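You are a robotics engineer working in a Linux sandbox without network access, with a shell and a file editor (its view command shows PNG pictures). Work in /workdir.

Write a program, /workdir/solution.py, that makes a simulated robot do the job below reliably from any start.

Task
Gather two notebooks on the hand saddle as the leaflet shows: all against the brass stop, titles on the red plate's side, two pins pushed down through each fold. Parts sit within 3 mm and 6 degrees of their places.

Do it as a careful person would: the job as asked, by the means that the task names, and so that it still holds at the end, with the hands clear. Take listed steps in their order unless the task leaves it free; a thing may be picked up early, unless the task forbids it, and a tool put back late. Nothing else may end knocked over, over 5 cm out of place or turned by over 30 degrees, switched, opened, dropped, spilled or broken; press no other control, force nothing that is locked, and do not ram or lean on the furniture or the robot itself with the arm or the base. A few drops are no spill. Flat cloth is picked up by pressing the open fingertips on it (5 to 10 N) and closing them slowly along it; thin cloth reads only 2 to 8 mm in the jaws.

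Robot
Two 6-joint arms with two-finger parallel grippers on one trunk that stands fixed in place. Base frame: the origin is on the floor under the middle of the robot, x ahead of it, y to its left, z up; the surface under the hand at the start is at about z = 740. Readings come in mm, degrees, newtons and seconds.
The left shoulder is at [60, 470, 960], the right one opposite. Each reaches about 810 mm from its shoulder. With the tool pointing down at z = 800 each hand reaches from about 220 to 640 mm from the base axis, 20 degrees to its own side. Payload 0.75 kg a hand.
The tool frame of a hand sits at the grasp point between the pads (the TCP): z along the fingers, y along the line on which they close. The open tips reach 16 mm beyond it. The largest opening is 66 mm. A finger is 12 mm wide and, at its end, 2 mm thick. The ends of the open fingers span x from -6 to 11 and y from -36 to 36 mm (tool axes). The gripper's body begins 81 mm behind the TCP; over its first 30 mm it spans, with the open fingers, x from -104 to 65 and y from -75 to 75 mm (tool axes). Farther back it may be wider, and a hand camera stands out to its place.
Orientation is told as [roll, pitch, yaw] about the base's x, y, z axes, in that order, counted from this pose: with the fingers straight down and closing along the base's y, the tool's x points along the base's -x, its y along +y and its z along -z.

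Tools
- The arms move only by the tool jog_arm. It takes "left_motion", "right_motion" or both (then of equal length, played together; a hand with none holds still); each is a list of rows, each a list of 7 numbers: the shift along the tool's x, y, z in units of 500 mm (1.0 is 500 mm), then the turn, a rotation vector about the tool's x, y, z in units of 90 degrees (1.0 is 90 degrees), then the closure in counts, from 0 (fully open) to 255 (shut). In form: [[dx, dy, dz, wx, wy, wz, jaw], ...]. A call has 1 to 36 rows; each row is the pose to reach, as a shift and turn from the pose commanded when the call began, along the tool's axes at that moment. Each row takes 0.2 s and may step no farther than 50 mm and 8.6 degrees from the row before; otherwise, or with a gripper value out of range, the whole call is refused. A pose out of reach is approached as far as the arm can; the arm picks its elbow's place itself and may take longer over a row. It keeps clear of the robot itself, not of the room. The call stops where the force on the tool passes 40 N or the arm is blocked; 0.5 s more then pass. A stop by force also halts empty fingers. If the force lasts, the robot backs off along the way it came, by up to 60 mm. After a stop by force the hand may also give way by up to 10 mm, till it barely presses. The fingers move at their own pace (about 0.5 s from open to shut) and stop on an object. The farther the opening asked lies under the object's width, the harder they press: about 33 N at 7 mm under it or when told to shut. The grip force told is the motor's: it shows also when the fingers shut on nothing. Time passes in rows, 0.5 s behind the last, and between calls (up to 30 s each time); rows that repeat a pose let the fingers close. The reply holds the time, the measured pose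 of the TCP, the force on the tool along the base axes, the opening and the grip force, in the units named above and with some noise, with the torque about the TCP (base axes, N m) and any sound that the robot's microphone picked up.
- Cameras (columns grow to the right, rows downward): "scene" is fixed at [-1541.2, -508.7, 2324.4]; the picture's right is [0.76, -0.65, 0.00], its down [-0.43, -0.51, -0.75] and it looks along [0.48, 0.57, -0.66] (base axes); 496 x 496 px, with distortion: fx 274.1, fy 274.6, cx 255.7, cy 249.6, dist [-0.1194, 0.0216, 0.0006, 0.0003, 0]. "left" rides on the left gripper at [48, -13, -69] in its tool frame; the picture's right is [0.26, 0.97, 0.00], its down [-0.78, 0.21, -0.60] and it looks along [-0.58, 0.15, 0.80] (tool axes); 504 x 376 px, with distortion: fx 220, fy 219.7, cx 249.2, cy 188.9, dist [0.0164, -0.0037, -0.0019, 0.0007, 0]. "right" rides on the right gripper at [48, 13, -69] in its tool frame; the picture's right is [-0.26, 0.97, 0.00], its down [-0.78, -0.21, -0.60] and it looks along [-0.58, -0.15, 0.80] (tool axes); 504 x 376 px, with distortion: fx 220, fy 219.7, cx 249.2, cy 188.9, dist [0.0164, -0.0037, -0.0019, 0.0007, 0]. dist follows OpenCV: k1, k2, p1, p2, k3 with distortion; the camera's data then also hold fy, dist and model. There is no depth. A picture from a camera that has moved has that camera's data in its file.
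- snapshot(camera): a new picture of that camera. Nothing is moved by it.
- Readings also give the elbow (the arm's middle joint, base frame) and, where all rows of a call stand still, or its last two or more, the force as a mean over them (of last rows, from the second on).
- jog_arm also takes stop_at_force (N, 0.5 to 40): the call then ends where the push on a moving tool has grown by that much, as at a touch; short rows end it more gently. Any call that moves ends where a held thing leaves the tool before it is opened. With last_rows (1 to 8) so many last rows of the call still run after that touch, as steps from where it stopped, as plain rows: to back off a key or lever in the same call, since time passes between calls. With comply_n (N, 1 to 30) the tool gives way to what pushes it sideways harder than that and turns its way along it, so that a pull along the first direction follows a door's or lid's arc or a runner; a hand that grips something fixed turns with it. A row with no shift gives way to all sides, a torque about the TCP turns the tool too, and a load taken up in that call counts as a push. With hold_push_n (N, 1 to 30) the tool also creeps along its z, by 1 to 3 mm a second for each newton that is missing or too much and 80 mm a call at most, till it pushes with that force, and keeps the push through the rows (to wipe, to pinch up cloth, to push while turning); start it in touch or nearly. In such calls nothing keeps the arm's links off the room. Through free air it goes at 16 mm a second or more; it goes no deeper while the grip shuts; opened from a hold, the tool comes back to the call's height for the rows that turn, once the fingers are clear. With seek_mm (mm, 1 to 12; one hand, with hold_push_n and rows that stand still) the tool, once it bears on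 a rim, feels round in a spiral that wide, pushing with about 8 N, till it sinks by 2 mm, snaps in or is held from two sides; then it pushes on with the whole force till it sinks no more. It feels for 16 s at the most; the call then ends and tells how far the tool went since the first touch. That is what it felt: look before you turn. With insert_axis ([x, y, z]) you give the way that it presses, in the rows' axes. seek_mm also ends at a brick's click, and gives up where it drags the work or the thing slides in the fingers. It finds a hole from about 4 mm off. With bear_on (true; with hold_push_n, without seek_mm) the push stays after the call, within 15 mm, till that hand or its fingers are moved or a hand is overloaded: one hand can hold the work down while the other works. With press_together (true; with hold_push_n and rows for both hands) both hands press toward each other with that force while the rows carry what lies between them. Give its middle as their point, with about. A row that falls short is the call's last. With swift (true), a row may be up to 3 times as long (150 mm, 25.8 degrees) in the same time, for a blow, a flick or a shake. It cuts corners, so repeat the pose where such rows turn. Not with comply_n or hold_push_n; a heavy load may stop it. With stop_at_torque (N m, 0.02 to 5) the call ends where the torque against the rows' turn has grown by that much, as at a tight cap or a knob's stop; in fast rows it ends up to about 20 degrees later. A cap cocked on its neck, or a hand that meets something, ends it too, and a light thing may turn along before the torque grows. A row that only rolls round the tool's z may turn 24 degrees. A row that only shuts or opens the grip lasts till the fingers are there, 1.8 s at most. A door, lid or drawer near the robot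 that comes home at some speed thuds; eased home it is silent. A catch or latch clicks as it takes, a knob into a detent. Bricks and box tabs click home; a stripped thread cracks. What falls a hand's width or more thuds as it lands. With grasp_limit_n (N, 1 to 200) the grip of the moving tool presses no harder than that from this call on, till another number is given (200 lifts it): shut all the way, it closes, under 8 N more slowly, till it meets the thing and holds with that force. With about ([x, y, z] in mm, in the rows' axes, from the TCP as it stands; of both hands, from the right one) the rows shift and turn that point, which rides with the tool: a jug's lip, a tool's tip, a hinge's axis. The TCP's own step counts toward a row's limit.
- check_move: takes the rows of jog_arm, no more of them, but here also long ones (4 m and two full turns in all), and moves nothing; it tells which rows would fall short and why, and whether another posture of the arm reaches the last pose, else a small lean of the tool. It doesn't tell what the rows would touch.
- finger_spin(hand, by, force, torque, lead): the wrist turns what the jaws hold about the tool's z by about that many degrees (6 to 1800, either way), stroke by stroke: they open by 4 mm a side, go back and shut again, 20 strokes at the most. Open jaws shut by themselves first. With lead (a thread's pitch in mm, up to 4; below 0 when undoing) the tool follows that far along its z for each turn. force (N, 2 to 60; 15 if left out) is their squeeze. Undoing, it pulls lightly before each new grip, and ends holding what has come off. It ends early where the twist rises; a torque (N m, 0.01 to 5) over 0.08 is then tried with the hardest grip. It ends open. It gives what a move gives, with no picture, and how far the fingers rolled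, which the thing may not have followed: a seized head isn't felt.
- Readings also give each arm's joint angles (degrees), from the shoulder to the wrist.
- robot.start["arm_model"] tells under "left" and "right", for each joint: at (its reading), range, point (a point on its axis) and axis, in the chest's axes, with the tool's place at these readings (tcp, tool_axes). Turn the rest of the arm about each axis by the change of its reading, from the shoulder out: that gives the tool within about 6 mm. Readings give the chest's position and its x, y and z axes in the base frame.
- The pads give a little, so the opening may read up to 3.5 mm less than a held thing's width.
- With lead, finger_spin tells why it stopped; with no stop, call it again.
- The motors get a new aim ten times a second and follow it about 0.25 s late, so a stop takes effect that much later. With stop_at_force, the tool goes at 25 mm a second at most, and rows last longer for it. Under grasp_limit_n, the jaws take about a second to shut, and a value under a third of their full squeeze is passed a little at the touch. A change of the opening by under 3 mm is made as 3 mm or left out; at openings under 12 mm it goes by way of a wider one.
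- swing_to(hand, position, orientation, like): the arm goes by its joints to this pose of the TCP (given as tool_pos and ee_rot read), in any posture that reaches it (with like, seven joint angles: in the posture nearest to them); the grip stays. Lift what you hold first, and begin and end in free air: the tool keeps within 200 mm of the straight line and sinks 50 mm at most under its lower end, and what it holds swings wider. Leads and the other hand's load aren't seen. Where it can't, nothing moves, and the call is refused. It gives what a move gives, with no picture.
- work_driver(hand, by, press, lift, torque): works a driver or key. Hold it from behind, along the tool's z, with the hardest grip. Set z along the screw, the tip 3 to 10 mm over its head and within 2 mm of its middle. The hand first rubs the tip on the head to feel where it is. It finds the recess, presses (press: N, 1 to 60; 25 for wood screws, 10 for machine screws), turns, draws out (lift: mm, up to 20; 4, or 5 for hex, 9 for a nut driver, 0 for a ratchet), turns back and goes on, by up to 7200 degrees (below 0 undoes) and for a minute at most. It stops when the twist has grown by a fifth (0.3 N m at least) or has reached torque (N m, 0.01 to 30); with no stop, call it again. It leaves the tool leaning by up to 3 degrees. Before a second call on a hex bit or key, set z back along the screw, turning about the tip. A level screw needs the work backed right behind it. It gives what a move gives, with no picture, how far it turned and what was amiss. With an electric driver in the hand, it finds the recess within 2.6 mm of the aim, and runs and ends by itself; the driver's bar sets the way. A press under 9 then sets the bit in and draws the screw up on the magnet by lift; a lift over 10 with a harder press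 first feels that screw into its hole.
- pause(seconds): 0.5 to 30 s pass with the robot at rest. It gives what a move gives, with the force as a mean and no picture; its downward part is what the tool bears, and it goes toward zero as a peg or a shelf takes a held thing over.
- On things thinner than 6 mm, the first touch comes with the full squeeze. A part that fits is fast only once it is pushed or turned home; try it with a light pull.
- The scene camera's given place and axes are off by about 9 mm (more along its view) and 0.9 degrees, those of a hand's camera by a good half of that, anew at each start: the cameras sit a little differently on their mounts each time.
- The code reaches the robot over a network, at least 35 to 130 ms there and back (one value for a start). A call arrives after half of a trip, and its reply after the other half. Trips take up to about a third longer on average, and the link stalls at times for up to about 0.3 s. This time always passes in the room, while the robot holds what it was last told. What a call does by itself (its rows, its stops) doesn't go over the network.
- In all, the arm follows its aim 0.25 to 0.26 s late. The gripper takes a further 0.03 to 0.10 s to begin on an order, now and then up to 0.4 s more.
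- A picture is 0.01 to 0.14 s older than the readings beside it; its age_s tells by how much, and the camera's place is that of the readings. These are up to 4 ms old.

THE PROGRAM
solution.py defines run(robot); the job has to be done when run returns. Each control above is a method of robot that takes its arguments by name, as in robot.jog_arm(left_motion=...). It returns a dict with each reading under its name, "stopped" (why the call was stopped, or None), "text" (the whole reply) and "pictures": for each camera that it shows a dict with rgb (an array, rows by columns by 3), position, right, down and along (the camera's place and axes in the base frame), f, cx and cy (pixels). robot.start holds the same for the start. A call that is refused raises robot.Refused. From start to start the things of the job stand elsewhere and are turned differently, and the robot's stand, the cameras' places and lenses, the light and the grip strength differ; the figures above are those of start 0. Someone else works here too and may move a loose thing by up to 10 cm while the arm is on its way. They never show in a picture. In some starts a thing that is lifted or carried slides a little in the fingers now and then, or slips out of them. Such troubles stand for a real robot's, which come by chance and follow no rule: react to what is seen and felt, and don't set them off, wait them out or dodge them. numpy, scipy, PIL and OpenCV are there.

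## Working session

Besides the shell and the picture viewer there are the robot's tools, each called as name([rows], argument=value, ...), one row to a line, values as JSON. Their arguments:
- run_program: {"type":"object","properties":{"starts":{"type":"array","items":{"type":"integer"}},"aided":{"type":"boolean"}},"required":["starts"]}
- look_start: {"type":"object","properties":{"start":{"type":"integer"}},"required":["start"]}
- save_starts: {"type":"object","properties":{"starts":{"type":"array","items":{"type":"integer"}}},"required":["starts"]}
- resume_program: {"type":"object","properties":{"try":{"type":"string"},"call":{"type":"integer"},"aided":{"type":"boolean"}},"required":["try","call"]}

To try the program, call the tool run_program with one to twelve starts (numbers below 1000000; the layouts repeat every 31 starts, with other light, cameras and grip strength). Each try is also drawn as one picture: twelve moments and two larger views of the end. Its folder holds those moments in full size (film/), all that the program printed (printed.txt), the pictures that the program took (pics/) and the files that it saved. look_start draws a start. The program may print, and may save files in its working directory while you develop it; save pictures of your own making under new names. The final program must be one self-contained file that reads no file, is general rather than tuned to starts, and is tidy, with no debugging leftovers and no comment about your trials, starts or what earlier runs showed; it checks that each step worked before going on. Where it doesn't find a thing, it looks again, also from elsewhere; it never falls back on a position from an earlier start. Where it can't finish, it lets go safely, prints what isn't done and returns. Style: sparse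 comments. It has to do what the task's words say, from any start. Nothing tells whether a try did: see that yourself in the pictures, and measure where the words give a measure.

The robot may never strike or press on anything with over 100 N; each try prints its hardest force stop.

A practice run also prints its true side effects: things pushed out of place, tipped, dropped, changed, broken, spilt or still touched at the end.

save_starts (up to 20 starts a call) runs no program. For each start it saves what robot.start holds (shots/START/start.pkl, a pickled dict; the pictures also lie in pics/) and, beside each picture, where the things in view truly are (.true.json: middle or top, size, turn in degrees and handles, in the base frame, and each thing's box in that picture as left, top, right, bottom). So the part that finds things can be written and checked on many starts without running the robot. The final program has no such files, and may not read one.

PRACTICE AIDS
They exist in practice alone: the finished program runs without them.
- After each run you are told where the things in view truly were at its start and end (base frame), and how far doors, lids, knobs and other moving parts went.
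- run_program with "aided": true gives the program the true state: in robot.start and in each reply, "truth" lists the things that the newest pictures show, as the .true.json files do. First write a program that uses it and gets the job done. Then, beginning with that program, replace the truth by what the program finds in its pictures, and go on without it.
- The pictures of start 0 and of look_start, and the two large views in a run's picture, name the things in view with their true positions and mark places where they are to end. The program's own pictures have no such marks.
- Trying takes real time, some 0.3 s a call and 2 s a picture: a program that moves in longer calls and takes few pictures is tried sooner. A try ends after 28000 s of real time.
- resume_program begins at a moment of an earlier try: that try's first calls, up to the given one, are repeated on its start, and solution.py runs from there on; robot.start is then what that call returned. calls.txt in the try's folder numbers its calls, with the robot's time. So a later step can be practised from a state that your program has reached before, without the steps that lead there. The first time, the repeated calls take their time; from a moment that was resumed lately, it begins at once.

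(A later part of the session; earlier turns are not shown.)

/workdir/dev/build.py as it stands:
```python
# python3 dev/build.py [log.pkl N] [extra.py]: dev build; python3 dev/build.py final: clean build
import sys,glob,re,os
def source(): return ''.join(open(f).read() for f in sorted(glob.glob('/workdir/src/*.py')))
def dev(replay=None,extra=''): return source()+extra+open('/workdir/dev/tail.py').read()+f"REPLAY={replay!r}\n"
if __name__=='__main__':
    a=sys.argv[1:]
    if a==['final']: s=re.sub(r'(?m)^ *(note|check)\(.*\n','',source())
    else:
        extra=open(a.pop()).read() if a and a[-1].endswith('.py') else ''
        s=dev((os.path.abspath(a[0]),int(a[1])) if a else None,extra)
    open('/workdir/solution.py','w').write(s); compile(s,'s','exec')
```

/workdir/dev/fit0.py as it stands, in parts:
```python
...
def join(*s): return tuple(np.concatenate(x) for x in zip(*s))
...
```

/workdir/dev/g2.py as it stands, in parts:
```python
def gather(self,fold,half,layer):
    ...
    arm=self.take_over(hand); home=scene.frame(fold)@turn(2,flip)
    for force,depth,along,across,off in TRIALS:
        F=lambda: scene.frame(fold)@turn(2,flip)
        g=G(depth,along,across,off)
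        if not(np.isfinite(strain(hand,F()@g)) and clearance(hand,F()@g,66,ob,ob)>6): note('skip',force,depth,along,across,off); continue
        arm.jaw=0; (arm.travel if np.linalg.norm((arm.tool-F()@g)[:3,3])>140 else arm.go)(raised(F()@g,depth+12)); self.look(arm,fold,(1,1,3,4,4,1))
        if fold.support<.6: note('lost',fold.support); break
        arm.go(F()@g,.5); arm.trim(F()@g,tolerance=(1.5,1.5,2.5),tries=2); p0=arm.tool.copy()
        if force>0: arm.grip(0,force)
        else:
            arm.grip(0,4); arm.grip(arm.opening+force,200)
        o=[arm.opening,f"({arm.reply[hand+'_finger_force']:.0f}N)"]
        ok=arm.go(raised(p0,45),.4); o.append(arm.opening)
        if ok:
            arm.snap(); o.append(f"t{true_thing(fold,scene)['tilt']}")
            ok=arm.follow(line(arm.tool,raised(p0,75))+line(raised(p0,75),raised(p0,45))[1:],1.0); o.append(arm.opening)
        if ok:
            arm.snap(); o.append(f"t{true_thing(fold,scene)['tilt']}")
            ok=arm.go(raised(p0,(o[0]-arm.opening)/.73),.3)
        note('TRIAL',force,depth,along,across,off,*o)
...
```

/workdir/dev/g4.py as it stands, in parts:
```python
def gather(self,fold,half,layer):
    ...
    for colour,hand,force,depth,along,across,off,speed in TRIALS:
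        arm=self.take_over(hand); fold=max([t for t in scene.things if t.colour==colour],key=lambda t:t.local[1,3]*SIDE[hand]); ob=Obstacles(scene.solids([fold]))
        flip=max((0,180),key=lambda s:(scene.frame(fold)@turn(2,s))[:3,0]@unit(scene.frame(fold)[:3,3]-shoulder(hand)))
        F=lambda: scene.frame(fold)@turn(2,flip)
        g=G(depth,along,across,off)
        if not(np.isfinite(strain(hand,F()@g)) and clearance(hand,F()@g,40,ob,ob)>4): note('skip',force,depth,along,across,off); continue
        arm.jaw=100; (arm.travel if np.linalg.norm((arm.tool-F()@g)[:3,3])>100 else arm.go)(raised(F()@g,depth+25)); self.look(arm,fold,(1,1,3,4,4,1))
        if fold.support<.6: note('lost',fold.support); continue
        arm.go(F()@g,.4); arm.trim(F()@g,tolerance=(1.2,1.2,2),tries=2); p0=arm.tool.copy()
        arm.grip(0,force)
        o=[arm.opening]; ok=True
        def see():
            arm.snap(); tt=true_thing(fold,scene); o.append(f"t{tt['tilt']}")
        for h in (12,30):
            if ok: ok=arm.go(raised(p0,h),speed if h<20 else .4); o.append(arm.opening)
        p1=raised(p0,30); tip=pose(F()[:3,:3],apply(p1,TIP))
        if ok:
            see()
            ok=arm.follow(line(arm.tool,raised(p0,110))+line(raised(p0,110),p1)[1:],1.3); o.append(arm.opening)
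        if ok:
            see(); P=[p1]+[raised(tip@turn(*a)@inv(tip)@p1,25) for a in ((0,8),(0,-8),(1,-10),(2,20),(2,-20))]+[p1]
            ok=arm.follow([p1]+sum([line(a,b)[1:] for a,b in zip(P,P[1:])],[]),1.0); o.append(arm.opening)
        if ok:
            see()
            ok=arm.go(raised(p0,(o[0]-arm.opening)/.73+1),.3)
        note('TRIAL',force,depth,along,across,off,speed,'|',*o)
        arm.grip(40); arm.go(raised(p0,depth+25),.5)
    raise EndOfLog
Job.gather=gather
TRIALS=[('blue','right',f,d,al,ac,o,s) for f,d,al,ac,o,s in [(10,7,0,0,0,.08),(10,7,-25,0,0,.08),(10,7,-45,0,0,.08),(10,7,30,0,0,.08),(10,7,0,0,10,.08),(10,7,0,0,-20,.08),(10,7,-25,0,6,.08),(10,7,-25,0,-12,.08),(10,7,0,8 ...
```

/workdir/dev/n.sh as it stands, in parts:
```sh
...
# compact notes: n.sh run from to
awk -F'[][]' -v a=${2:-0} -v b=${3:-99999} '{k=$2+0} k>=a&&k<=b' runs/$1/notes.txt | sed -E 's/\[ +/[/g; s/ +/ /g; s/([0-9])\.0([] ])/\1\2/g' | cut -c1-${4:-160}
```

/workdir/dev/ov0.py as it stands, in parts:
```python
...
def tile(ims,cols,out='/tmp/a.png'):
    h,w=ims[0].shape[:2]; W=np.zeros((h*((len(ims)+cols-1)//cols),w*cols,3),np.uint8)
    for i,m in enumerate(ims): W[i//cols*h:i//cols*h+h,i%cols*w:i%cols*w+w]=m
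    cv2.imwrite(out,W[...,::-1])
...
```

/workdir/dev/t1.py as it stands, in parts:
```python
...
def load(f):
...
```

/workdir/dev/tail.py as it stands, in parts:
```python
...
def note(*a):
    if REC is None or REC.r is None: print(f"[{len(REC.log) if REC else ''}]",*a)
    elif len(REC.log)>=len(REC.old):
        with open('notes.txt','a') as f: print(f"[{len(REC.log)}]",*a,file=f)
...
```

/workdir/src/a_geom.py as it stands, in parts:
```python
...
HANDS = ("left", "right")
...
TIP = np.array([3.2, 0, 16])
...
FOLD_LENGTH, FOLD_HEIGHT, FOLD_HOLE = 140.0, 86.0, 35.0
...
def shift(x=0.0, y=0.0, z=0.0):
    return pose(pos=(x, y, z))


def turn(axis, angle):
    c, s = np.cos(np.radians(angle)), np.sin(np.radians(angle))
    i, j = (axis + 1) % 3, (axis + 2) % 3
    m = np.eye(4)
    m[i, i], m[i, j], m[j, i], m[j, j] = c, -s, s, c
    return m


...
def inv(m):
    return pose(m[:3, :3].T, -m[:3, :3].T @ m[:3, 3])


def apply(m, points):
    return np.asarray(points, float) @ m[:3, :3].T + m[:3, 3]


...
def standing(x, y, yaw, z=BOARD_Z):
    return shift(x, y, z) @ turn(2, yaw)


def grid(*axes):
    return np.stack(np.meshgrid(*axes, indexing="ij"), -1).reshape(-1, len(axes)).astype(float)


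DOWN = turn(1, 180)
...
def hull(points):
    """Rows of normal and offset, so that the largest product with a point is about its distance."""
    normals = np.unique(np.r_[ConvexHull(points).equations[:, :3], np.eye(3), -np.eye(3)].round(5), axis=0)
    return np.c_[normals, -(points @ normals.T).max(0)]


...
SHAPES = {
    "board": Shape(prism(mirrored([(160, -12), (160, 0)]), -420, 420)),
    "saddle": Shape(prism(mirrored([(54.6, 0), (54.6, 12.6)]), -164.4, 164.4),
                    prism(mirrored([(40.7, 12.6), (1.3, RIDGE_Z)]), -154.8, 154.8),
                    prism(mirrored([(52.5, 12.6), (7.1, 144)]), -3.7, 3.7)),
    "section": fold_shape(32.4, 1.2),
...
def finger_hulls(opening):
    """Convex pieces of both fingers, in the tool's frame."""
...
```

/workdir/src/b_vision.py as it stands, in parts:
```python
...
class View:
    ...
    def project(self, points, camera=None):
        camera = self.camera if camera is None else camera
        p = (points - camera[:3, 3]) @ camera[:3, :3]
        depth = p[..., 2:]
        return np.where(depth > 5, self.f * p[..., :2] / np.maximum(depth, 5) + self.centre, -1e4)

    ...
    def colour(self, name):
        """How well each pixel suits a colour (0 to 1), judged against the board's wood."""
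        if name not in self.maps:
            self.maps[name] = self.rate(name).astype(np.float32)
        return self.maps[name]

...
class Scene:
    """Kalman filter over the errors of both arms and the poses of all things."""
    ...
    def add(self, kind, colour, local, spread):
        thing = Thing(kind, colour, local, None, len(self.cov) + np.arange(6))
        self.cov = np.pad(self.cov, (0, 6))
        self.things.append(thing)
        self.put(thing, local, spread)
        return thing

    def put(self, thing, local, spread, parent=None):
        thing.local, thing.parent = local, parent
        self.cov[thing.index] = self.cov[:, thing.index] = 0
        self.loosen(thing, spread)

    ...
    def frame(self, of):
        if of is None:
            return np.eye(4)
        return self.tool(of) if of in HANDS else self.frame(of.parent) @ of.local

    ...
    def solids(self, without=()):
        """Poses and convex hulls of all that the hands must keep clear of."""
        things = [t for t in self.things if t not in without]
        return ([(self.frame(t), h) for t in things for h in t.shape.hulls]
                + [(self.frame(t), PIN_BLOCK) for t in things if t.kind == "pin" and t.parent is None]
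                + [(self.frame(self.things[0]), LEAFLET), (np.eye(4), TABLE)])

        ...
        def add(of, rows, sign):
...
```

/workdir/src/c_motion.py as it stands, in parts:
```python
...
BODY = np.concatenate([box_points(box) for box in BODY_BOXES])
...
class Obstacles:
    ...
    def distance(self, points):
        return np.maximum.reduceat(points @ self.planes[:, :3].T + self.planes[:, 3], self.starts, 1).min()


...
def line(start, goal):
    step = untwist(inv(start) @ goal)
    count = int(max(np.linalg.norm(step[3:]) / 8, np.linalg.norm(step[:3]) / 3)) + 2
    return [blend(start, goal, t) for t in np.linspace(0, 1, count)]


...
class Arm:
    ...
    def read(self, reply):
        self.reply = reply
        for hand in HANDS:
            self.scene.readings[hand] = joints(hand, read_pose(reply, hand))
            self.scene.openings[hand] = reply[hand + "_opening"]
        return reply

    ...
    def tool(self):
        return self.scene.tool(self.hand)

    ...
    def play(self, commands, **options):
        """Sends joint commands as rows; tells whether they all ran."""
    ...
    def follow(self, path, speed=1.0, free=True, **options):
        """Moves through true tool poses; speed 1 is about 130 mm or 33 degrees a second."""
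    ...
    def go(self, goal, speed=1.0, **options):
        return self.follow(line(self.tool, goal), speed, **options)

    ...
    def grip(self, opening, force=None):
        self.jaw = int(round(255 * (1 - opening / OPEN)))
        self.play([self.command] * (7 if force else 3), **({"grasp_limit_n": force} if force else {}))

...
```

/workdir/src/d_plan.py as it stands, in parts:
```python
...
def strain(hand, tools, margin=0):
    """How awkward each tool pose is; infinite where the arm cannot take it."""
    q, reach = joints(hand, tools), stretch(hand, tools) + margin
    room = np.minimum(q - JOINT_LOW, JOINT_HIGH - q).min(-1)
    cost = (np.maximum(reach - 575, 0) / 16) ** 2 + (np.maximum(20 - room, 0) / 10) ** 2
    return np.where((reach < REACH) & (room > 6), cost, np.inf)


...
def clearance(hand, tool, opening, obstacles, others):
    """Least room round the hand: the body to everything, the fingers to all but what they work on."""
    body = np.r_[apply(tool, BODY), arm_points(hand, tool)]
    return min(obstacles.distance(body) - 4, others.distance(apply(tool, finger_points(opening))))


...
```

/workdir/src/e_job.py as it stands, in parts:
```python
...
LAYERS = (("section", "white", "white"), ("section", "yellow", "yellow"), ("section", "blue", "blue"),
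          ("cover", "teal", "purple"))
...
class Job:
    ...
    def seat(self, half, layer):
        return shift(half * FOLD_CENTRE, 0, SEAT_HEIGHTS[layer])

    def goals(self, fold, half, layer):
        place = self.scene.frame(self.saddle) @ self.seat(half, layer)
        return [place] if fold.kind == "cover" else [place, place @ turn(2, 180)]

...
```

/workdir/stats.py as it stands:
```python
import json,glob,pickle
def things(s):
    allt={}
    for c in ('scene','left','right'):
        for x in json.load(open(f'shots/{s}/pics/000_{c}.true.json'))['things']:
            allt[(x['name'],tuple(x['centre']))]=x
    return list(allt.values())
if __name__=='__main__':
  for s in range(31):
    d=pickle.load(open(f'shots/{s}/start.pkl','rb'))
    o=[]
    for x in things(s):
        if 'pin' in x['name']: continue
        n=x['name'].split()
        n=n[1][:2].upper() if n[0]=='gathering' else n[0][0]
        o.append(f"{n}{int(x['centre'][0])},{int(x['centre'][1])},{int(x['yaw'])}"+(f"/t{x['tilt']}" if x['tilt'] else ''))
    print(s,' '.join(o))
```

```bash
cd /workdir && for s in 4 2; do grep -v facing runs/026_start$s/notes.txt | sed -E 's/STOPPED stopped in (row [0-9]+) \([a-z ]*\): (.{12}).*/ \1 \2/' | cut -c1-120 | sed 's/TRIAL //'; done
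```

```text
[24]  row 7 the held thi
[24] 10 7 0 0 0 0.08 | 8.4 0.0
[38] 10 7 -25 0 0 0.08 | 7.9 2.5 2.5 t2 2.5 t2 2.5 t2
[53] 10 7 -45 0 0 0.08 | 6.0 3.4 3.4 t0 3.4 t1 3.4 t0
[67] 10 7 30 0 0 0.08 | 8.5 2.6 2.6 t1 2.6 t1 2.6 t1
[82] 10 7 0 0 10 0.08 | 7.0 3.7 3.6 t0 3.6 t1 3.6 t0
[96] 10 7 0 0 -20 0.08 | 7.0 3.7 3.7 t0 3.7 t1 3.7 t1
[111] 10 7 -25 0 6 0.08 | 6.2 3.6 3.5 t3 3.5 t4 3.5 t4
[125] 10 7 -25 0 -12 0.08 | 8.2 2.6 2.6 t1 2.6 t0 2.6 t0
[140] 10 7 0 8 0 0.08 | 6.2 3.7 3.7 t7 3.7 t6 3.7 t6
[148]  row 7 the held thi
[148] 10 7 0 -14 0 0.08 | 7.0 0.0
[162] 10 7 -25 10 0 0.08 | 7.0 2.8 2.8 t1 2.8 t1 2.8 t2
[169]  row 7 the held thi
[169] 10 7 0 20 0 0.08 | 10.2 0.0
[183] 5 7 -25 0 0 0.08 | 9.2 2.8 2.8 t1 2.9 t2 2.9 t2
[197] 15 7 -25 0 0 0.08 | 7.7 2.5 2.5 t1 2.5 t2 2.5 t2
[205]  row 6 the held thi
[205] 15 7 0 0 -20 0.08 | 6.6 0.0
[215]  row 4 the held thi
[215] 10 4 -25 0 0 0.08 | 4.0 3.5 0.0
[223]  row 4 the held thi
[223] 10 7 -25 0 0 0.3 | 8.2 0.0
[226] cpu 12
[32] 10 7 0 0 0 0.08 | 7.8 3.9 3.9 t0 3.9 t0 3.9 t0
[43]  row 8 the held thi
[43] 10 7 -25 0 0 0.08 | 7.8 7.8 7.8 t1 0.0
[57] 10 7 -45 0 0 0.08 | 9.6 9.6 9.3 t0 9.3 t0 9.3 t1
[73] 10 7 30 0 0 0.08 | 6.6 6.6 6.6 t1 6.6 t1 6.6 t1
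[88] 10 7 0 0 10 0.08 | 7.8 7.5 7.5 t1 7.5 t1 7.5 t1
[96]  row 4 the held thi
[96] 10 7 0 0 -20 0.08 | 9.0 8.1 0.0
[110]  row 5 the held thi
[110] 10 7 -25 0 6 0.08 | 7.5 6.3 6.3 t1 6.0 t1 0.0
[118]  row 4 the held thi
[118] 10 7 -25 0 -12 0.08 | 8.1 6.9 0.0
[127]  row 8 the held thi
[127] 10 7 0 8 0 0.08 | 6.6 0.0
[134]  row 7 the held thi
[134] 10 7 0 -14 0 0.08 | 8.7 0.0
[150] 10 7 -25 10 0 0.08 | 7.5 2.7 2.7 t8 2.7 t8 2.7 t8
[159]  row 6 the held thi
[159] 10 7 0 20 0 0.08 | 8.1 0.0
[173]  row 6 the held thi
[173] 5 7 -25 0 0 0.08 | 8.1 8.1 8.1 t1 7.8 t0 0.0
[189] 15 7 -25 0 0 0.08 | 6.9 3.3 3.3 t3 2.7 t4 2.7 t4
[198]  row 8 the held thi
[198] 15 7 0 0 -20 0.08 | 6.6 0.0
[212]  row 5 the held thi
[212] 10 4 -25 0 0 0.08 | 5.4 5.4 5.4 t0 5.1 t0 0.0
[220]  row 3 the held thi
[220] 10 7 -25 0 0 0.3 | 9.6 9.3 0.9
[223] cpu 12
```

```bash
cd /workdir && cat dev/boxcal.py | head -40; cat dev/ov0.py; ls runs/020_start7 runs/020_start7/pics | head -20; grep -n "near\|sunk" runs/020_start7/notes.txt | head -8 | cut -c1-100
```

```text
import pickle,sys,json,numpy as np,cv2
sys.path.insert(0,'.');sys.path.insert(0,'dev')
from base import *
from scipy.optimize import least_squares
np.set_printoptions(suppress=True,precision=1,linewidth=180,floatmode='fixed',sign=' ')
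def camT(p):
    U,_,Vt=np.linalg.svd(np.array([p['right'],p['down'],p['along']]).T); return T(U@Vt,p['position'])
def proj(p,C,P):
    X=(P-C[:3,3])@C[:3,:3]; x,y=X[:,0]/X[:,2],X[:,1]/X[:,2]; k1,k2,p1,p2,k3=p['dist']; r=x*x+y*y; g=1+r*(k1+r*(k2+r*k3))
    return np.stack([p['f']*(x*g+2*p1*x*y+p2*(r+2*x*x))+p['cx'],p['fy']*(y*g+p1*(r+2*y*y)+2*p2*x*y)+p['cy']],1)
def dT(v): return T(Rot.from_rotvec(v[:3],degrees=True).as_matrix(),v[3:6])
def verts(t):
    a,b,c=np.array(t['size'])/2
    if 'folded' in t['name']: P=[(s*a,y,z) for s in(-1,1) for y,z in((-b,-c),(b,-c),(-1.5,c),(1.5,c))]
    elif 'pin' in t['name']: P=[(6.5*np.cos(k),6.5*np.sin(k),z) for k in np.arange(8)*np.pi/4 for z in (30,14)]+[(0,0,-30)]
    else: return None
    return np.array(P)@rz(np.radians(t['yaw'])).T+t['centre']
def boxfit(p,truth):
    C0=camT(p); it=[(verts(t),t['box']) for t in truth if 'box' in t and 'folded' in t['name'] and t['tilt']==0 and min(t['box'][:2])>3 and t['box'][2]<500 and t['box'][3]<372]
    if len(it)<3: return None
    def f(v):
        C=C0@dT(v); o=[]
        for P,b in it: u=proj(p,C,P); o+=list(np.r_[u.min(0),u.max(0)]-b)
        return np.r_[o,v[3:]*.03]
    r=least_squares(f,np.zeros(6),loss='soft_l1'); return C0@dT(r.x),np.median(abs(r.fun)),len(it)
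if __name__=='__main__':
  for run in sys.argv[1:]:
    for i,v in enumerate(pickle.load(open(f'runs/{run}/views.pkl','rb'))):
        r=boxfit(v['pic'],v['truth'])
        if r is None: continue
        C0=camT(v['pic']); M=read(v['rep'],v['h']); Mt=r[0]@np.linalg.inv(C0)@M; E=np.linalg.inv(M)@Mt
        print(f"{i:2d}",v['h'][0],np.array(v['rep'][v['h']+'_joint angles'])[[0,1,3,4,5,6]].round().astype(int),'world',Rot.from_matrix(Mt[:3,:3]@M[:3,:3].T).as_rotvec(degrees=True),Mt[:3,3]-M[:3,3],'tool',Rot.from_matrix(E[:3,:3]).as_rotvec(degrees=True),E[:3,3],round(r[1],1),r[2])
import pickle,sys,numpy as np,cv2
sys.path.insert(0,'.');sys.path.insert(0,'dev')
from base import *
def tile(ims,cols,out='/tmp/a.png'):
    h,w=ims[0].shape[:2]; W=np.zeros((h*((len(ims)+cols-1)//cols),w*cols,3),np.uint8)
    for i,m in enumerate(ims): W[i//cols*h:i//cols*h+h,i%cols*w:i%cols*w+w]=m
    cv2.imwrite(out,W[...,::-1])
if __name__=='__main__':
    V=pickle.load(open('runs/007_start0/views.pkl','rb'))
    ims=[]
    for i in (0,3,5,7,8,9,10,11,12,14,15,16):
        v=V[i]; im=np.ascontiguousarray(v['pic']['rgb'][::-1,::-1]); cv2.putText(im,str(i),(5,20),0,.6,(255,255,0),2); ims.append(im)
    tile(ims,3)
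runs/020_start7:
calls.txt
film
film.png
log.pkl
notes.txt
pics
printed.txt
solution.py

runs/020_start7/pics:
000_left.json
000_left.png
000_right.json
000_right.png
000_scene.json
000_scene.png
003_left.json
003_left.png
005_left.json
8:[32] near white sup1.00/61 S0.81/75 est[ 86.5   0.2 112.9] rpy[-0.2 -0.1 -0.0] true[ 85.1  -0.0 11
19:[54] near white sup0.96/54 S0.85/61 est[-84.4  -0.8 114.3] rpy[ 0.3  0.2 -0.3] true[-83.1   0.1 1
30:[78] near yellow sup1.00/51 S0.95/64 est[-87.4  -2.1 116.2] rpy[ 0.0  0.1 -0.0] true[-87.0  -2.0 
41:[102] near yellow sup1.00/59 S0.78/82 est[ 87.1  -0.1 117.5] rpy[-0.0  0.2 -0.0] true[ 86.1  -1.0
52:[125] near blue sup1.00/60 S0.96/77 est[ 87.8   1.1 118.9] rpy[-0.0 -0.2  0.2] true[ 87.1   0.0 1
63:[148] near blue sup1.00/54 S0.97/61 est[-86.8   0.1 121.0] rpy[ 0.4 -0.1 -0.2] true[-86.1  -0.0 1
74:[173] near teal sup0.83/52 S1.00/58 est[-85.1   0.3 123.4] rpy[-0.0 -0.1 -0.1] true[-84.1   0.1 1
85:[197] near purple sup0.98/60 S0.96/70 est[ 87.0   1.1 124.0] rpy[-0.1 -0.4  0.2] true[ 86.1   0.0
```

```bash
cd /workdir && cat > dev/hv.py <<'EOF'
# pictures in which one hand sees the other, with the body boxes drawn
import sys; sys.path[:0]=['/workdir','/workdir/dev']
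import build,numpy as np,cv2; from ov0 import tile
G={}; exec(build.dev((sys.argv[1],10**6)),G); G['note']=lambda *a:None; out=[]
lk=G['Job'].look
def look(job,arm,thing=None,*a,**k):
    v=lk(job,arm,thing,*a,**k); sc=job.scene; o=G['HANDS'][arm.hand=='left']; T=sc.tool(o)
    P=G['apply'](T,G['BODY']); px=v.project(P); n=((px>0)&(px<v.size)).all(1).mean()
    if n>.45:
        im=np.ascontiguousarray((255*(v.image/255)**.55).astype(np.uint8))
        for b in G['BODY_BOXES']:
            q=v.project(G['apply'](T,b))
            for i in range(8):
                for j in(1,2,4):
                    if i<i^j: cv2.line(im,tuple(q[i].astype(int)),tuple(q[i^j].astype(int)),(255,0,255),1)
        d=G['unit'](G['apply'](G['inv'](T),v.camera[:3,3])); out.append((n,len(G['REC'].log),d.round(1),im[::-1,::-1]))
    return v
G['Job'].look=look; G['run'](None)
pick=[]
for o in sorted(out,key=lambda o:-o[0]):
    if all(o[2]@p[2]<.9 for p in pick): pick.append(o)
print([(round(o[0],2),o[1],o[2]) for o in pick])
tile([o[3] for o in pick[:4]],2)
EOF
OMP_NUM_THREADS=1 python3 dev/hv.py runs/020_start7/log.pkl
```

```text
[(1.0, 306, array([-0.3, -0.9, -0.0])), (0.99, 271, array([-0.4,  0.9, -0.2])), (0.75, 333, array([-0.3,  0.9,  0.2]))]
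```

View /tmp/a.png

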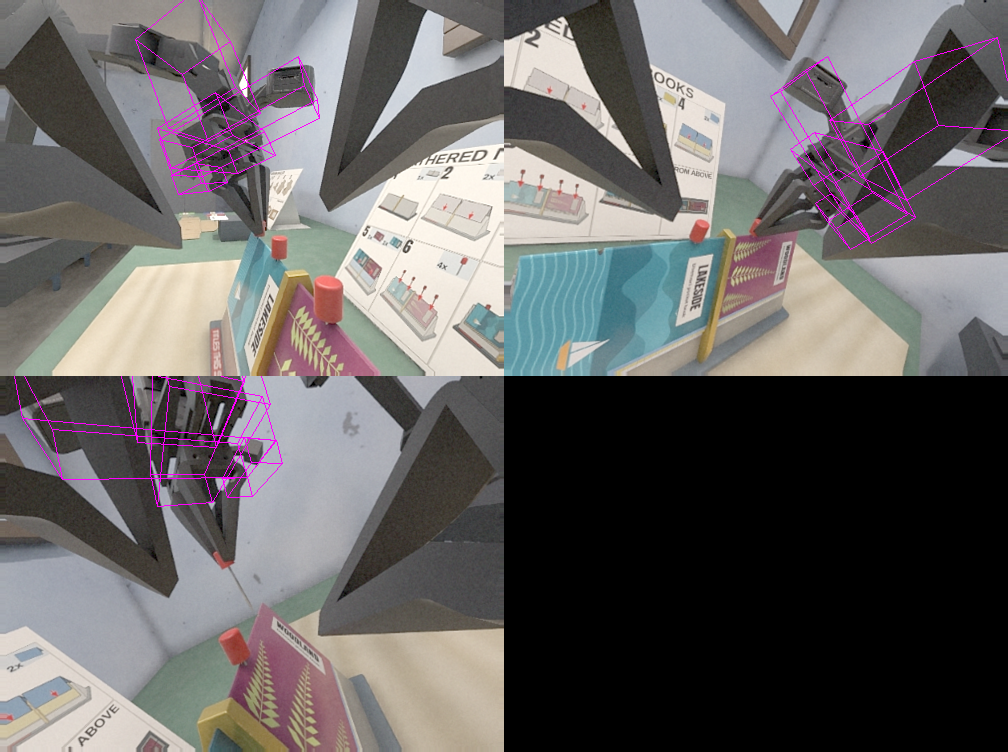

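```bash
cd /workdir && cat > dev/t3.py <<'EOF'
# leaf pinch feasibility on true layouts
import sys,time; sys.path[:0]=['.','dev']
import build; exec(build.dev())
from stats import things as truth
def leaf(side): return shift(0,side*.47,FOLD_HEIGHT)@turn(0,side*20)
def G(end,side,E,cam,d,inset=11):
    return leaf(side)@shift(end*(70-inset),0,-d)@turn(1,end*(90-E))@turn(2,90*(1-cam*end))@DOWN@shift(*-TIP)
plate=hull(grid((-70,70),(-.6,.6),(-91.5,0)))
def dense(o):
    P=[]
    for s in(1,-1):
        for t in np.linspace(0,1,31):
            pc=finger_hulls(o)[0 if s>0 else 2]; q=pc[:4]+t*(pc[4:]-pc[:4]); P+=list(q)
    return np.array(P)
rows=[];GR=[]
for end,side,E,cam,d in grid((1,-1),(1,-1),np.arange(0,66,5),(1,-1),(48,60,70,78)):
    g=G(end,side,E,cam,d); room=Obstacles([(leaf(-side),plate)]).distance(apply(g,dense(14)))
    body=Obstacles([(np.eye(4),SHAPES['section'].hulls[0])]).distance(apply(g,BODY))
    if room>4 and body>5: rows.append((end,side,E,cam,d)); GR.append(g)
    if end==side==1 and len(sys.argv)==1 and d>65 and E>35: print(E,cam,d,round(room),round(body),'low',round(apply(g,BODY)[:,2].min()),'camz',round(g[2,0],1))
rows=np.array(rows); GR=np.array(GR)
for s in map(int,sys.argv[1:]) if sys.argv[1:] else range(31):
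    t0=time.time(); sc=Scene(); th=truth(s); o=[]
    for kind in ('board','saddle','section','cover','pin'):
        for x in th:
            if x['name'].endswith(kind): sc.add(kind,x['name'].split()[0],standing(*x['centre'][:2],x['yaw'],812 if kind=='pin' else 752),np.ones(6))
    job=Job.__new__(Job); job.scene=sc; job.saddle=sc.things[1]
    for layer,(kind,*colours) in enumerate(LAYERS):
        lh=1 if sc.frame(job.saddle)[1,0]>0 else -1
        for half in (lh,-lh)[::1 if layer%2 else -1]:
            fold=max([t for t in sc.things if t.colour==colours[half>0] and t.parent is None],key=lambda t:sc.frame(t)[1,3]*half*lh)
            S=sc.frame(job.saddle); ob=Obstacles(sc.solids([fold])); best=(-99,); okp=okq=0
            for hand in HANDS:
                P=sc.frame(fold)@GR; sp=strain(hand,P); rp={}
                for goal in job.goals(fold,half,layer):
                    goal=S@shift(half*34,0,4)@inv(S)@goal; out=np.sign((inv(S)@goal)[0,0])*half
                    Q=goal@GR; sq=strain(hand,Q)
                    for k in np.flatnonzero(rows[:,0]==out):
                        a=clearance(hand,P[k],14,ob,ob) if np.isfinite(sp[k]) else -99
                        b=clearance(hand,Q[k],14,ob,ob) if np.isfinite(sq[k]) else -99
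                        okp|=a>5; okq|=b>5
                        best=max(best,(min(a,b),hand,int(rows[k,2])))
            o.append(f"{fold.colour[0]}{best[1][0].upper()}{best[0]:.0f}/{best[2]}" if best[0]>5 else f"{fold.colour[0]}--{'' if okp else 'P'}{'' if okq else 'Q'}")
            sc.put(fold,job.seat(half,layer),np.ones(6),job.saddle)
    print(s,' '.join(o),flush=True)
EOF
OMP_NUM_THREADS=1 timeout 560 python3 dev/t3.py
```

```text
40.0 1.0 70.0 8 16 low -9 camz 0.7
40.0 1.0 78.0 10 16 low -17 camz 0.7
40.0 -1.0 70.0 4 34 low 9 camz -0.7
40.0 -1.0 78.0 6 34 low 1 camz -0.7
45.0 1.0 70.0 6 18 low 2 camz 0.7
45.0 1.0 78.0 7 12 low -5 camz 0.7
45.0 -1.0 70.0 2 26 low 17 camz -0.7
45.0 -1.0 78.0 4 26 low 9 camz -0.7
50.0 1.0 70.0 3 13 low 14 camz 0.6
50.0 1.0 78.0 5 12 low 7 camz 0.6
50.0 -1.0 70.0 0 22 low 25 camz -0.6
50.0 -1.0 78.0 1 19 low 17 camz -0.6
55.0 1.0 70.0 1 12 low 26 camz 0.5
55.0 1.0 78.0 2 7 low 19 camz 0.5
55.0 -1.0 70.0 -1 24 low 32 camz -0.5
55.0 -1.0 78.0 -1 17 low 25 camz -0.5
60.0 1.0 70.0 0 13 low 38 camz 0.5
60.0 1.0 78.0 0 8 low 30 camz 0.5
60.0 -1.0 70.0 0 21 low 40 camz -0.5
60.0 -1.0 78.0 0 18 low 32 camz -0.5
65.0 1.0 70.0 0 13 low 49 camz 0.4
65.0 1.0 78.0 0 8 low 42 camz 0.4
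65.0 -1.0 70.0 0 18 low 47 camz -0.4
65.0 -1.0 78.0 -1 14 low 40 camz -0.4
0 w--PQ w--Q y--Q y--Q b--Q bL10/30 t--P pR10/30
1 w--Q w--Q y--PQ y--PQ b--Q bL10/30 p--P t--Q
2 w--Q w--Q y--Q y--PQ b--Q bL10/30 t--P pR9/45
3 w--PQ wL10/30 yL10/30 y--Q b--Q bL10/30 t--P pR10/30
4 w--PQ wL10/30 y--P y--Q b--Q bL10/30 t--P pR10/30
5 w--PQ wL10/30 yL9/40 y--PQ b--Q bL10/30 p-- t--PQ
6 w--Q w--Q yL7/50 y--Q b--Q bL7/50 tL8/50 pR10/30
7 w--PQ w--Q y--PQ y--PQ b--Q bL10/30 tL10/30 p--P
8 w--P w--Q y--Q y--P bR8/40 bL10/30 t--P p--P
9 w--PQ w--Q y--PQ y--PQ b--Q bL10/30 t--P p--Q
10 w--Q w--Q y--PQ y--Q b--Q bL10/30 tL10/30 pR10/30
11 w--Q w--Q y--PQ y--PQ b--Q b--Q p--PQ t--P
12 w--PQ w--Q y--PQ y--Q b--Q b--P t--P pR10/30
13 w--PQ wL9/40 y--P y--PQ b--Q b--P p--P t--P
14 w--PQ w--Q y--PQ y--PQ b--Q b--Q t--Q p--Q
15 w--PQ w--Q y--PQ y--PQ b--Q b--Q t--PQ pR10/30
16 w--Q w-- y--P y--PQ b--Q bL9/40 tL10/30 p--P
17 wR10/30 wL6/40 y--P yR10/30 bR10/30 bL10/30 t--P pR10/30
18 w--Q wL7/50 y--P y--PQ b--Q bL9/40 p--P t--PQ
19 w--P w--Q y--Q y--P bR10/30 bL10/30 p--P t--P
20 w--PQ w--Q y--Q y--PQ b--Q bL10/30 tL7/50 pR10/30
21 w--P w--Q y--Q y--P bR10/30 bL10/30 t--P pR10/30
22 w--PQ w--Q y--P y--Q b--Q bL10/30 t--P pR10/30
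23 w--PQ w-- y--P y--PQ b--Q bL10/30 t--P pR10/30
24 w--P w--Q y--Q y--P bR10/30 b--Q p--Q t--P
25 w--Q wL9/40 y--P y--PQ b--Q bL10/30 t--P pR10/30
26 w--PQ wL5/40 y--P y--PQ b--Q bL8/50 p-- t--P
27 w--Q w--Q y--Q y--Q b--Q bL10/30 t--P pR10/30
28 w--PQ w--Q y--Q y--Q b--Q bL10/30 t--P pR10/30
29 w--Q wL6/50 y--P y--Q b--Q bL10/30 tL10/30 pR10/30
30 w--P w--Q y--PQ y--P bR9/40 bL10/30 tL7/40 p--P
```

```bash
cd /workdir && python3 - <<'EOF'
s=open('dev/g4.py').read()
s=s.replace("""        arm.grip(0,force)
        o=[arm.opening]; ok=True""","""        if force>0: arm.grip(0,force)
        else:
            arm.jaw=int(round(255*(1+force/66))); arm.play([arm.command]*5,grasp_limit_n=200)
        o=[arm.opening,f"({arm.reply[hand+'_finger_force']:.0f}N)"]; ok=True""")
s=s.replace("o.append(f\"t{tt['tilt']}\")","o.append(f\"t{tt['tilt']}\"+('' if tt['centre'][2]>805 else 'LOW'))")
s=s.replace("note('TRIAL',force,depth,along,across,off,speed,'|',*o)","note('TRIAL',force,depth,along,across,off,speed,'|',*o,'' if ok else 'XXX')")
s=s.replace("        if ok:\n            see()\n            ok=arm.follow(line","        if ok:\n            o.append(f\"({arm.reply[hand+'_finger_force']:.0f}N)\")\n            ok=arm.follow(line").replace("see(); P=[p1]","P=[p1]")
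s=s.replace("arm.go(F()@g,.4)","""if np.linalg.norm((F()@inv(homes.setdefault(0,F())))[:3,3]*0+F()[:3,3]-homes[0][:3,3])>45: note('far'); break
        arm.go(F()@g,.4)""").replace("    SGN=1\n","    SGN=1; homes={}\n")
s=s[:s.index('TRIALS=[')]+"""TRIALS=[('blue','right',f,d,al,ac,o,s) for al,ac,o,d,s in [(0,0,0,5,.08),(-25,0,0,5,.08),(-45,0,0,5,.08),(-25,0,-8,5,.08),(-25,6,0,5,.08),(0,0,-15,5,.08),(-25,0,0,7,.3),(0,-7,0,5,.08)] for f in (-1.3,-.3,20)]
"""
open('dev/g5.py','w').write(s)
EOF
python3 dev/build.py dev/g5.py
```

```text
(no output)
```

run_program(starts=[4,2], aided=true)

```text
start 4: the program ran to its end; ended at 532 s after 315 calls; force stops 0; side effects: none; picture: runs/027_start4/film.png
truly, at the start (base frame, mm): gathering saddle middle [497.0, -80.0, 824.0], turned -85.0 degrees; white folded section middle [342.0, 315.0, 795.0], turned -90.0 degrees; white folded section middle [615.0, -347.0, 794.0], turned 178.0 degrees; yellow folded section middle [325.0, -162.0, 795.0], turned -135.0 degrees; yellow folded section middle [595.0, 343.0, 795.0], turned 49.0 degrees; blue folded section middle [448.0, 335.0, 795.0], turned 113.0 degrees; blue folded section middle [340.0, -325.0, 795.0], turned -90.0 degrees; teal folded cover middle [370.0, 141.0, 795.0], turned -90.0 degrees; purple folded cover middle [461.0, -340.0, 795.0], turned -74.0 degrees; red register pin middle [320.0, 19.0, 782.0], turned -90.0 degrees; red register pin middle [320.0, -31.0, 782.0], turned -90.0 degrees; red register pin middle [375.0, 19.0, 782.0], turned -90.0 degrees; red register pin middle [375.0, -31.0, 782.0], turned -90.0 degrees; gathering board middle [446.0, -5.0, 757.0], turned -90.0 degrees
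truly, at the end (base frame, mm): gathering saddle middle [497.0, -80.0, 824.0], turned -85.0 degrees; white folded section middle [342.0, 315.0, 795.0], turned -90.0 degrees; white folded section middle [615.0, -347.0, 794.0], turned 179.0 degrees; yellow folded section middle [325.0, -162.0, 795.0], turned -135.0 degrees; yellow folded section middle [595.0, 343.0, 795.0], turned 49.0 degrees; blue folded section middle [449.0, 335.0, 795.0], turned 113.0 degrees; blue folded section middle [376.0, -318.0, 795.0], turned -89.0 degrees; teal folded cover middle [370.0, 141.0, 795.0], turned -90.0 degrees; purple folded cover middle [461.0, -340.0, 795.0], turned -74.0 degrees; red register pin middle [320.0, 19.0, 782.0], turned -90.0 degrees; red register pin middle [320.0, -31.0, 782.0], turned -90.0 degrees; red register pin middle [375.0, 19.0, 782.0], turned -90.0 degrees; red register pin middle [375.0, -31.0, 782.0], turned -90.0 degrees; gathering board middle [446.0, -5.0, 757.0], turned -90.0 degrees
GOOD 0 bad white[-407 -120   43]a5 white[276  94  42]a84 yellow[  67 -178   43]a50 yellow[-413  134   43]a46

start 2: the program ran to its end; ended at 537 s after 317 calls; force stops 0; side effects: none; picture: runs/027_start2/film.png
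truly, at the start (base frame, mm): gathering saddle middle [522.0, 53.0, 824.0], turned -85.0 degrees; white folded section middle [330.0, 357.0, 795.0], turned -85.0 degrees; white folded section middle [591.0, -233.0, 795.0], turned -85.0 degrees; yellow folded section middle [370.0, -111.0, 795.0], turned -85.0 degrees; yellow folded section middle [526.0, 378.0, 795.0], turned 88.0 degrees; blue folded section middle [437.0, 336.0, 795.0], turned -85.0 degrees; blue folded section middle [409.0, -350.0, 795.0], turned 95.0 degrees; teal folded cover middle [351.0, 164.0, 795.0], turned -179.0 degrees; purple folded cover middle [496.0, -216.0, 795.0], turned -99.0 degrees; red register pin middle [334.0, 60.0, 782.0], turned -85.0 degrees; red register pin middle [338.0, 11.0, 782.0], turned -85.0 degrees; red register pin middle [389.0, 65.0, 782.0], turned -85.0 degrees; red register pin middle [393.0, 15.0, 782.0], turned -85.0 degrees; gathering board middle [462.0, 47.0, 757.0], turned -85.0 degrees
truly, at the end (base frame, mm): gathering saddle middle [522.0, 53.0, 824.0], turned -85.0 degrees; white folded section middle [330.0, 357.0, 795.0], turned -85.0 degrees; white folded section middle [591.0, -232.0, 795.0], turned -85.0 degrees; yellow folded section middle [370.0, -111.0, 795.0], turned -85.0 degrees; yellow folded section middle [526.0, 378.0, 795.0], turned 88.0 degrees; blue folded section middle [437.0, 336.0, 795.0], turned -85.0 degrees; blue folded section middle [458.0, -336.0, 795.0], turned 100.0 degrees; teal folded cover middle [351.0, 164.0, 795.0], turned -179.0 degrees; purple folded cover middle [512.0, -213.0, 795.0], turned -87.0 degrees; red register pin middle [334.0, 60.0, 782.0], turned -85.0 degrees; red register pin middle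 [338.0, 11.0, 782.0], turned -85.0 degrees; red register pin middle [389.0, 65.0, 782.0], turned -85.0 degrees; red register pin middle [393.0, 15.0, 782.0], turned -85.0 degrees; gathering board middle [462.0, 47.0, 757.0], turned -85.0 degrees; address label middle [519.0, 705.0, 816.0], turned -90.0 degrees
GOOD 0 bad white[-320 -165   43]a0 white[290  44  43]a0 yellow[ 150 -166   43]a0 yellow[-323   32   43]a7
```

```bash
cd /workdir && for s in 4 2; do grep -v "facing\|STOPPED.*held" runs/027_start$s/notes.txt | cut -c1-120 | sed -E 's/^\[[0-9]+\] TRIAL //'; done
```

```text
-1.3 5 0 0 0 0.08 | 5.3 (33N) 3.0 3.0 (12N) 3.0 3.0 t1 
-0.3 5 0 0 0 0.08 | 4.9 (33N) 2.5 2.5 (33N) 2.5 2.5 t1 
20 5 0 0 0 0.08 | 5.8 (20N) 2.8 2.8 (18N) 2.8 2.8 t2 
-1.3 5 -25 0 0 0.08 | 4.8 (34N) 3.7 3.7 (16N) 2.8 2.8 t6 
-0.3 5 -25 0 0 0.08 | 3.6 (33N) 3.5 3.5 (33N) 3.5 3.4 t0 
20 5 -25 0 0 0.08 | 5.5 (19N) 2.4 2.4 (19N) 2.4 2.4 t3 
-1.3 5 -45 0 0 0.08 | 4.9 (20N) 3.4 3.4 (16N) 0.0 XXX
-0.3 5 -45 0 0 0.08 | 5.0 (33N) 2.2 2.2 (33N) 2.2 2.2 t1 
20 5 -45 0 0 0.08 | 5.0 (21N) 2.4 2.4 (19N) 2.4 2.4 t3 
-1.3 5 -25 0 -8 0.08 | 5.2 (33N) 2.8 2.8 (8N) 2.8 2.8 t0 
-0.3 5 -25 0 -8 0.08 | 4.1 (33N) 3.5 3.5 (33N) 3.5 3.4 t0 
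20 5 -25 0 -8 0.08 | 4.1 (18N) 3.6 3.6 (19N) 3.6 3.6 t0 
-1.3 5 -25 6 0 0.08 | 4.9 (20N) 2.8 2.8 (10N) 2.8 2.8 t5 
-0.3 5 -25 6 0 0.08 | 4.4 (33N) 2.2 2.2 (33N) 2.2 2.2 t2 
20 5 -25 6 0 0.08 | 5.5 (20N) 2.5 2.5 (18N) 0.0 XXX
-1.3 5 0 0 -15 0.08 | 5.0 (32N) 3.0 3.0 (10N) 2.2 XXX
-0.3 5 0 0 -15 0.08 | 5.0 (33N) 2.5 2.5 (33N) 0.0 XXX
20 5 0 0 -15 0.08 | 5.3 (20N) 2.8 2.8 (19N) 2.8 2.8 t1 
-1.3 7 -25 0 0 0.3 | 6.4 (16N) 2.8 2.8 (9N) 2.8 2.8 t3 
-0.3 7 -25 0 0 0.3 | 6.6 (33N) 2.2 2.2 (32N) 0.0 XXX
20 7 -25 0 0 0.3 | 5.8 (20N) 2.4 2.4 (18N) 2.4 2.4 t4 
-1.3 5 0 -7 0 0.08 | 3.8 (20N) 2.9 2.9 (13N) 2.9 2.9 t6 
-0.3 5 0 -7 0 0.08 | 3.8 (33N) 2.5 2.5 (34N) 2.5 2.5 t3 
20 5 0 -7 0 0.08 | 6.7 (24N) 0.0 XXX
[315] cpu 15
-1.3 5 0 0 0 0.08 | 6.0 (23N) 3.6 3.6 (11N) 3.6 3.6 t0 
-0.3 5 0 0 0 0.08 | 5.7 (26N) 2.7 2.7 (26N) 2.7 2.7 t1 
20 5 0 0 0 0.08 | 5.4 (25N) 2.7 2.7 (18N) 2.7 2.7 t1 
-1.3 5 -25 0 0 0.08 | 5.4 (16N) 3.9 3.9 (12N) 3.9 3.9 t1 
-0.3 5 -25 0 0 0.08 | 5.4 (26N) 2.4 2.4 (26N) 2.4 2.4 t2 
20 5 -25 0 0 0.08 | 5.4 (21N) 3.9 3.9 (18N) 3.9 3.9 t0 
-1.3 5 -45 0 0 0.08 | 6.0 (16N) 6.0 6.0 (16N) 6.0 5.7 t1 
-0.3 5 -45 0 0 0.08 | 5.1 (26N) 5.1 5.1 (26N) 5.1 4.8 t0 
20 5 -45 0 0 0.08 | 6.6 (22N) 6.6 6.6 (21N) 6.6 0.0 XXX
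-1.3 5 -25 0 -8 0.08 | 5.1 (16N) 3.9 3.9 (13N) 3.9 3.9 t1 
-0.3 5 -25 0 -8 0.08 | 5.7 (26N) 3.6 3.6 (26N) 3.6 2.4 t4 
20 5 -25 0 -8 0.08 | 5.1 (21N) 2.4 2.4 (26N) 2.4 2.4 t1 
-1.3 5 -25 6 0 0.08 | 5.7 (15N) 3.6 3.3 (10N) 3.3 3.3 t5 
-0.3 5 -25 6 0 0.08 | 5.4 (26N) 2.4 2.4 (26N) 2.4 2.4 t4 
20 5 -25 6 0 0.08 | 6.0 (21N) 2.4 2.4 (26N) 2.4 2.4 t6 
-1.3 5 0 0 -15 0.08 | 6.0 (25N) 3.6 3.6 (11N) 3.6 3.6 t2 
-0.3 5 0 0 -15 0.08 | 4.5 (26N) 2.7 2.7 (26N) 2.7 2.7 t1 
20 5 0 0 -15 0.08 | 5.7 (21N) 3.6 3.6 (16N) 3.6 3.3 t2 
-1.3 7 -25 0 0 0.3 | 6.9 (15N) 3.0 3.0 (6N) 3.0 3.0 t3 
-0.3 7 -25 0 0 0.3 | 7.2 (26N) 2.4 2.4 (26N) 2.4 2.4 t3 
20 7 -25 0 0 0.3 | 6.6 (23N) 2.4 2.4 (26N) 2.4 2.4 t4 
-1.3 5 0 -7 0 0.08 | 5.7 (16N) 3.6 3.6 (10N) 3.6 3.6 t3 
-0.3 5 0 -7 0 0.08 | 5.4 (26N) 2.7 2.7 (26N) 2.7 2.7 t4 
[316] far
[317] cpu 15
```

```bash
cd /workdir && cat > dev/t4.py <<'EOF'
# spine pinch feasibility: least across lean for picking each fold, and for each seat at several gaps
import sys,time; sys.path[:0]=['.','dev']
import build; exec(build.dev())
from stats import things as truth
rows=grid(np.arange(-60,61,5),np.arange(-30,31,2),(-8,0,8),(0,180))
def G(al,ac,off,side):
    c=np.array([3.2-4.9*np.clip(al/15,-1,1)*(1 if side==0 else -1),0,16])
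    return shift(off,0,83)@turn(0,ac)@turn(1,al)@turn(2,side)@DOWN@shift(*-c)
GR=np.array([G(*r) for r in rows]); print(apply(G(30,0,0,0),[(-1.7,0,16),(8.1,0,16)]),apply(G(30,0,0,180),[(-1.7,0,16),(8.1,0,16)]))
order=np.lexsort((abs(rows[:,0]),abs(rows[:,1])))
def least(sc,fold,place,hand):
    ob=Obstacles(sc.solids([fold])); bes=Obstacles([s for s in sc.solids([fold]) if s[1] is not sc.things[1].shape.hulls[1]]); T=place@GR; ok=np.isfinite(strain(hand,T,3)); n=0
    for k in order[ok[order]]:
        if clearance(hand,T[k],30,ob,bes)>6: return abs(rows[k,1]),abs(rows[k,0]),hand[0].upper()
        n+=1
        if n>300: break
    return 99,99,'-'
f=lambda r:f"{r[2]}{r[0]:.0f}/{r[1]:.0f}"
for s in map(int,sys.argv[1:]) if sys.argv[1:] else range(31):
    sc=Scene(); th=truth(s); o=[]
    for kind in ('board','saddle','section','cover','pin'):
        for x in th:
            if x['name'].endswith(kind): sc.add(kind,x['name'].split()[0],standing(*x['centre'][:2],x['yaw'],812 if kind=='pin' else 752),np.ones(6))
    for t in sc.things[2:10]:
        r=min(least(sc,t,t.local,h) for h in HANDS)
        if r[0]>2 or r[1]>40: o.append(t.colour[0]+f(r))
    o.append('|')
    for half in(-1,1):
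        rs=[min(least(sc,None,sc.things[1].local@shift(half*(74+gap),0,47),h) for h in HANDS) for gap in(4,25,45)]
        o.append(','.join(map(f,rs[:1] if rs[0][0]==0 and rs[0][1]<30 else rs)))
    print(s,' '.join(o),flush=True)
EOF
OMP_NUM_THREADS=1 timeout 560 python3 dev/t4.py
```

```text
[[ 0.0  0.0 83.0]
 [-8.5  0.0 87.9]] [[-8.5  0.0 87.9]
 [-0.0  0.0 83.0]]
0 | L0/5 R0/10
1 | R2/45,R2/45,R4/30 L0/10
2 | L0/0 R0/30,R0/25,R0/20
3 | L0/20 R0/0
4 | L0/20 R0/0
5 | L0/45,L22/40,-99/99 L0/0
6 | L12/35,L10/40,L10/35 R0/40,R0/30,R0/25
7 | L0/0 R0/10
8 | L0/15 R0/35,R0/30,R0/25
9 | L0/10 R6/40,R8/25,R8/20
10 | L0/25 R0/20
11 | R0/20 L8/30,L8/25,L10/10
12 | L0/0 R0/25
13 | R0/15 L0/0
14 wR4/40 yL10/0 | L12/30,L12/20,L10/40 L22/45,L26/40,R24/55
15 | L6/25,L8/5,L8/5 R0/15
16 | L0/5 R0/5
17 | L0/25 R12/55,R8/55,R4/55
18 | L18/45,R28/0,R28/0 L0/10
19 | L0/20 L0/0
20 | L0/5 R0/5
21 | L0/25 R0/5
22 | L0/0 R0/25
23 | L0/10 R0/60,R0/50,R0/45
24 | R0/20 L8/20,L8/15,L8/10
25 | L0/0 R0/20
26 | R0/5 L0/50,L0/45,L0/40
27 | L0/0 R0/20
28 | L0/10 R0/0
29 | L0/5 R0/15
30 | L0/10 R0/15
```

```bash
cd /workdir && grep -B1 XXX runs/027_start4/notes.txt | cut -c1-70; python3 - <<'EOF'
import pickle,numpy as np
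L=pickle.load(open('/workdir/runs/027_start4/log.pkl','rb'))['log']
for i,(n,kw,r) in enumerate(L):
    if isinstance(r,dict) and r.get('stopped'):
        print(i,len(kw['right_motion']),'z',L[i-1][2]['right_tool_pos'][2],'->',r['right_tool_pos'][2],'dt',round(r['time']-L[i-1][2]['time'],1),r['right_opening'],r['text'][:10] ,[l for l in r['text'].split('\n') if 'sound' in l or 'heard' in l])
print(r.keys() if 0 else [k for k in L[30][2]])
EOF
```

```text
[105] STOPPED stopped in row 8 (right hand): the held thing left the t
[105] TRIAL -1.3 5 -45 0 0 0.08 | 4.9 (20N) 3.4 3.4 (16N) 0.0 XXX
--
[204] STOPPED stopped in row 4 (right hand): the held thing left the t
[204] TRIAL 20 5 -25 6 0 0.08 | 5.5 (20N) 2.5 2.5 (18N) 0.0 XXX
[215] STOPPED stopped in row 4 (right hand): the held thing left the t
[215] TRIAL -1.3 5 0 0 -15 0.08 | 5.0 (32N) 3.0 3.0 (10N) 2.2 XXX
[226] STOPPED stopped in row 4 (right hand): the held thing left the t
[226] TRIAL -0.3 5 0 0 -15 0.08 | 5.0 (33N) 2.5 2.5 (33N) 0.0 XXX
--
[263] STOPPED stopped in row 5 (right hand): the held thing left the t
[263] TRIAL -0.3 7 -25 0 0 0.3 | 6.6 (33N) 2.2 2.2 (32N) 0.0 XXX
--
[312] STOPPED stopped in row 5 (right hand): the held thing left the t
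[312] TRIAL 20 5 0 -7 0 0.08 | 6.7 (24N) 0.0 XXX
104 8 z 878.0 -> 877.9 dt 2.1 0.0 time: 175. []
203 8 z 877.5 -> 953.6 dt 1.8 0.0 time: 344. []
214 8 z 876.2 -> 944.0 dt 1.8 2.2 time: 365. []
225 8 z 876.5 -> 946.0 dt 1.3 0.0 time: 381. []
262 7 z 876.2 -> 916.1 dt 1.5 0.0 time: 446. []
311 9 z 846.2 -> 855.7 dt 1.9 0.0 time: 528. []
['stopped', 'text', 'time', 'left_tool_pos', 'left_ee_rot', 'left_wrist_force', 'left_wrist_torque', 'left_opening', 'left_finger_force', 'left_joint angles', 'left_elbow', 'right_tool_pos', 'right_ee_rot', 'right_wrist_force', 'right_wrist_torque', 'right_opening', 'right_finger_force', 'right_joint angles', 'right_elbow', "right joints allow a turn about the tool's z of", 'chest position', 'chest axes', 'truth', 'pictures']
```

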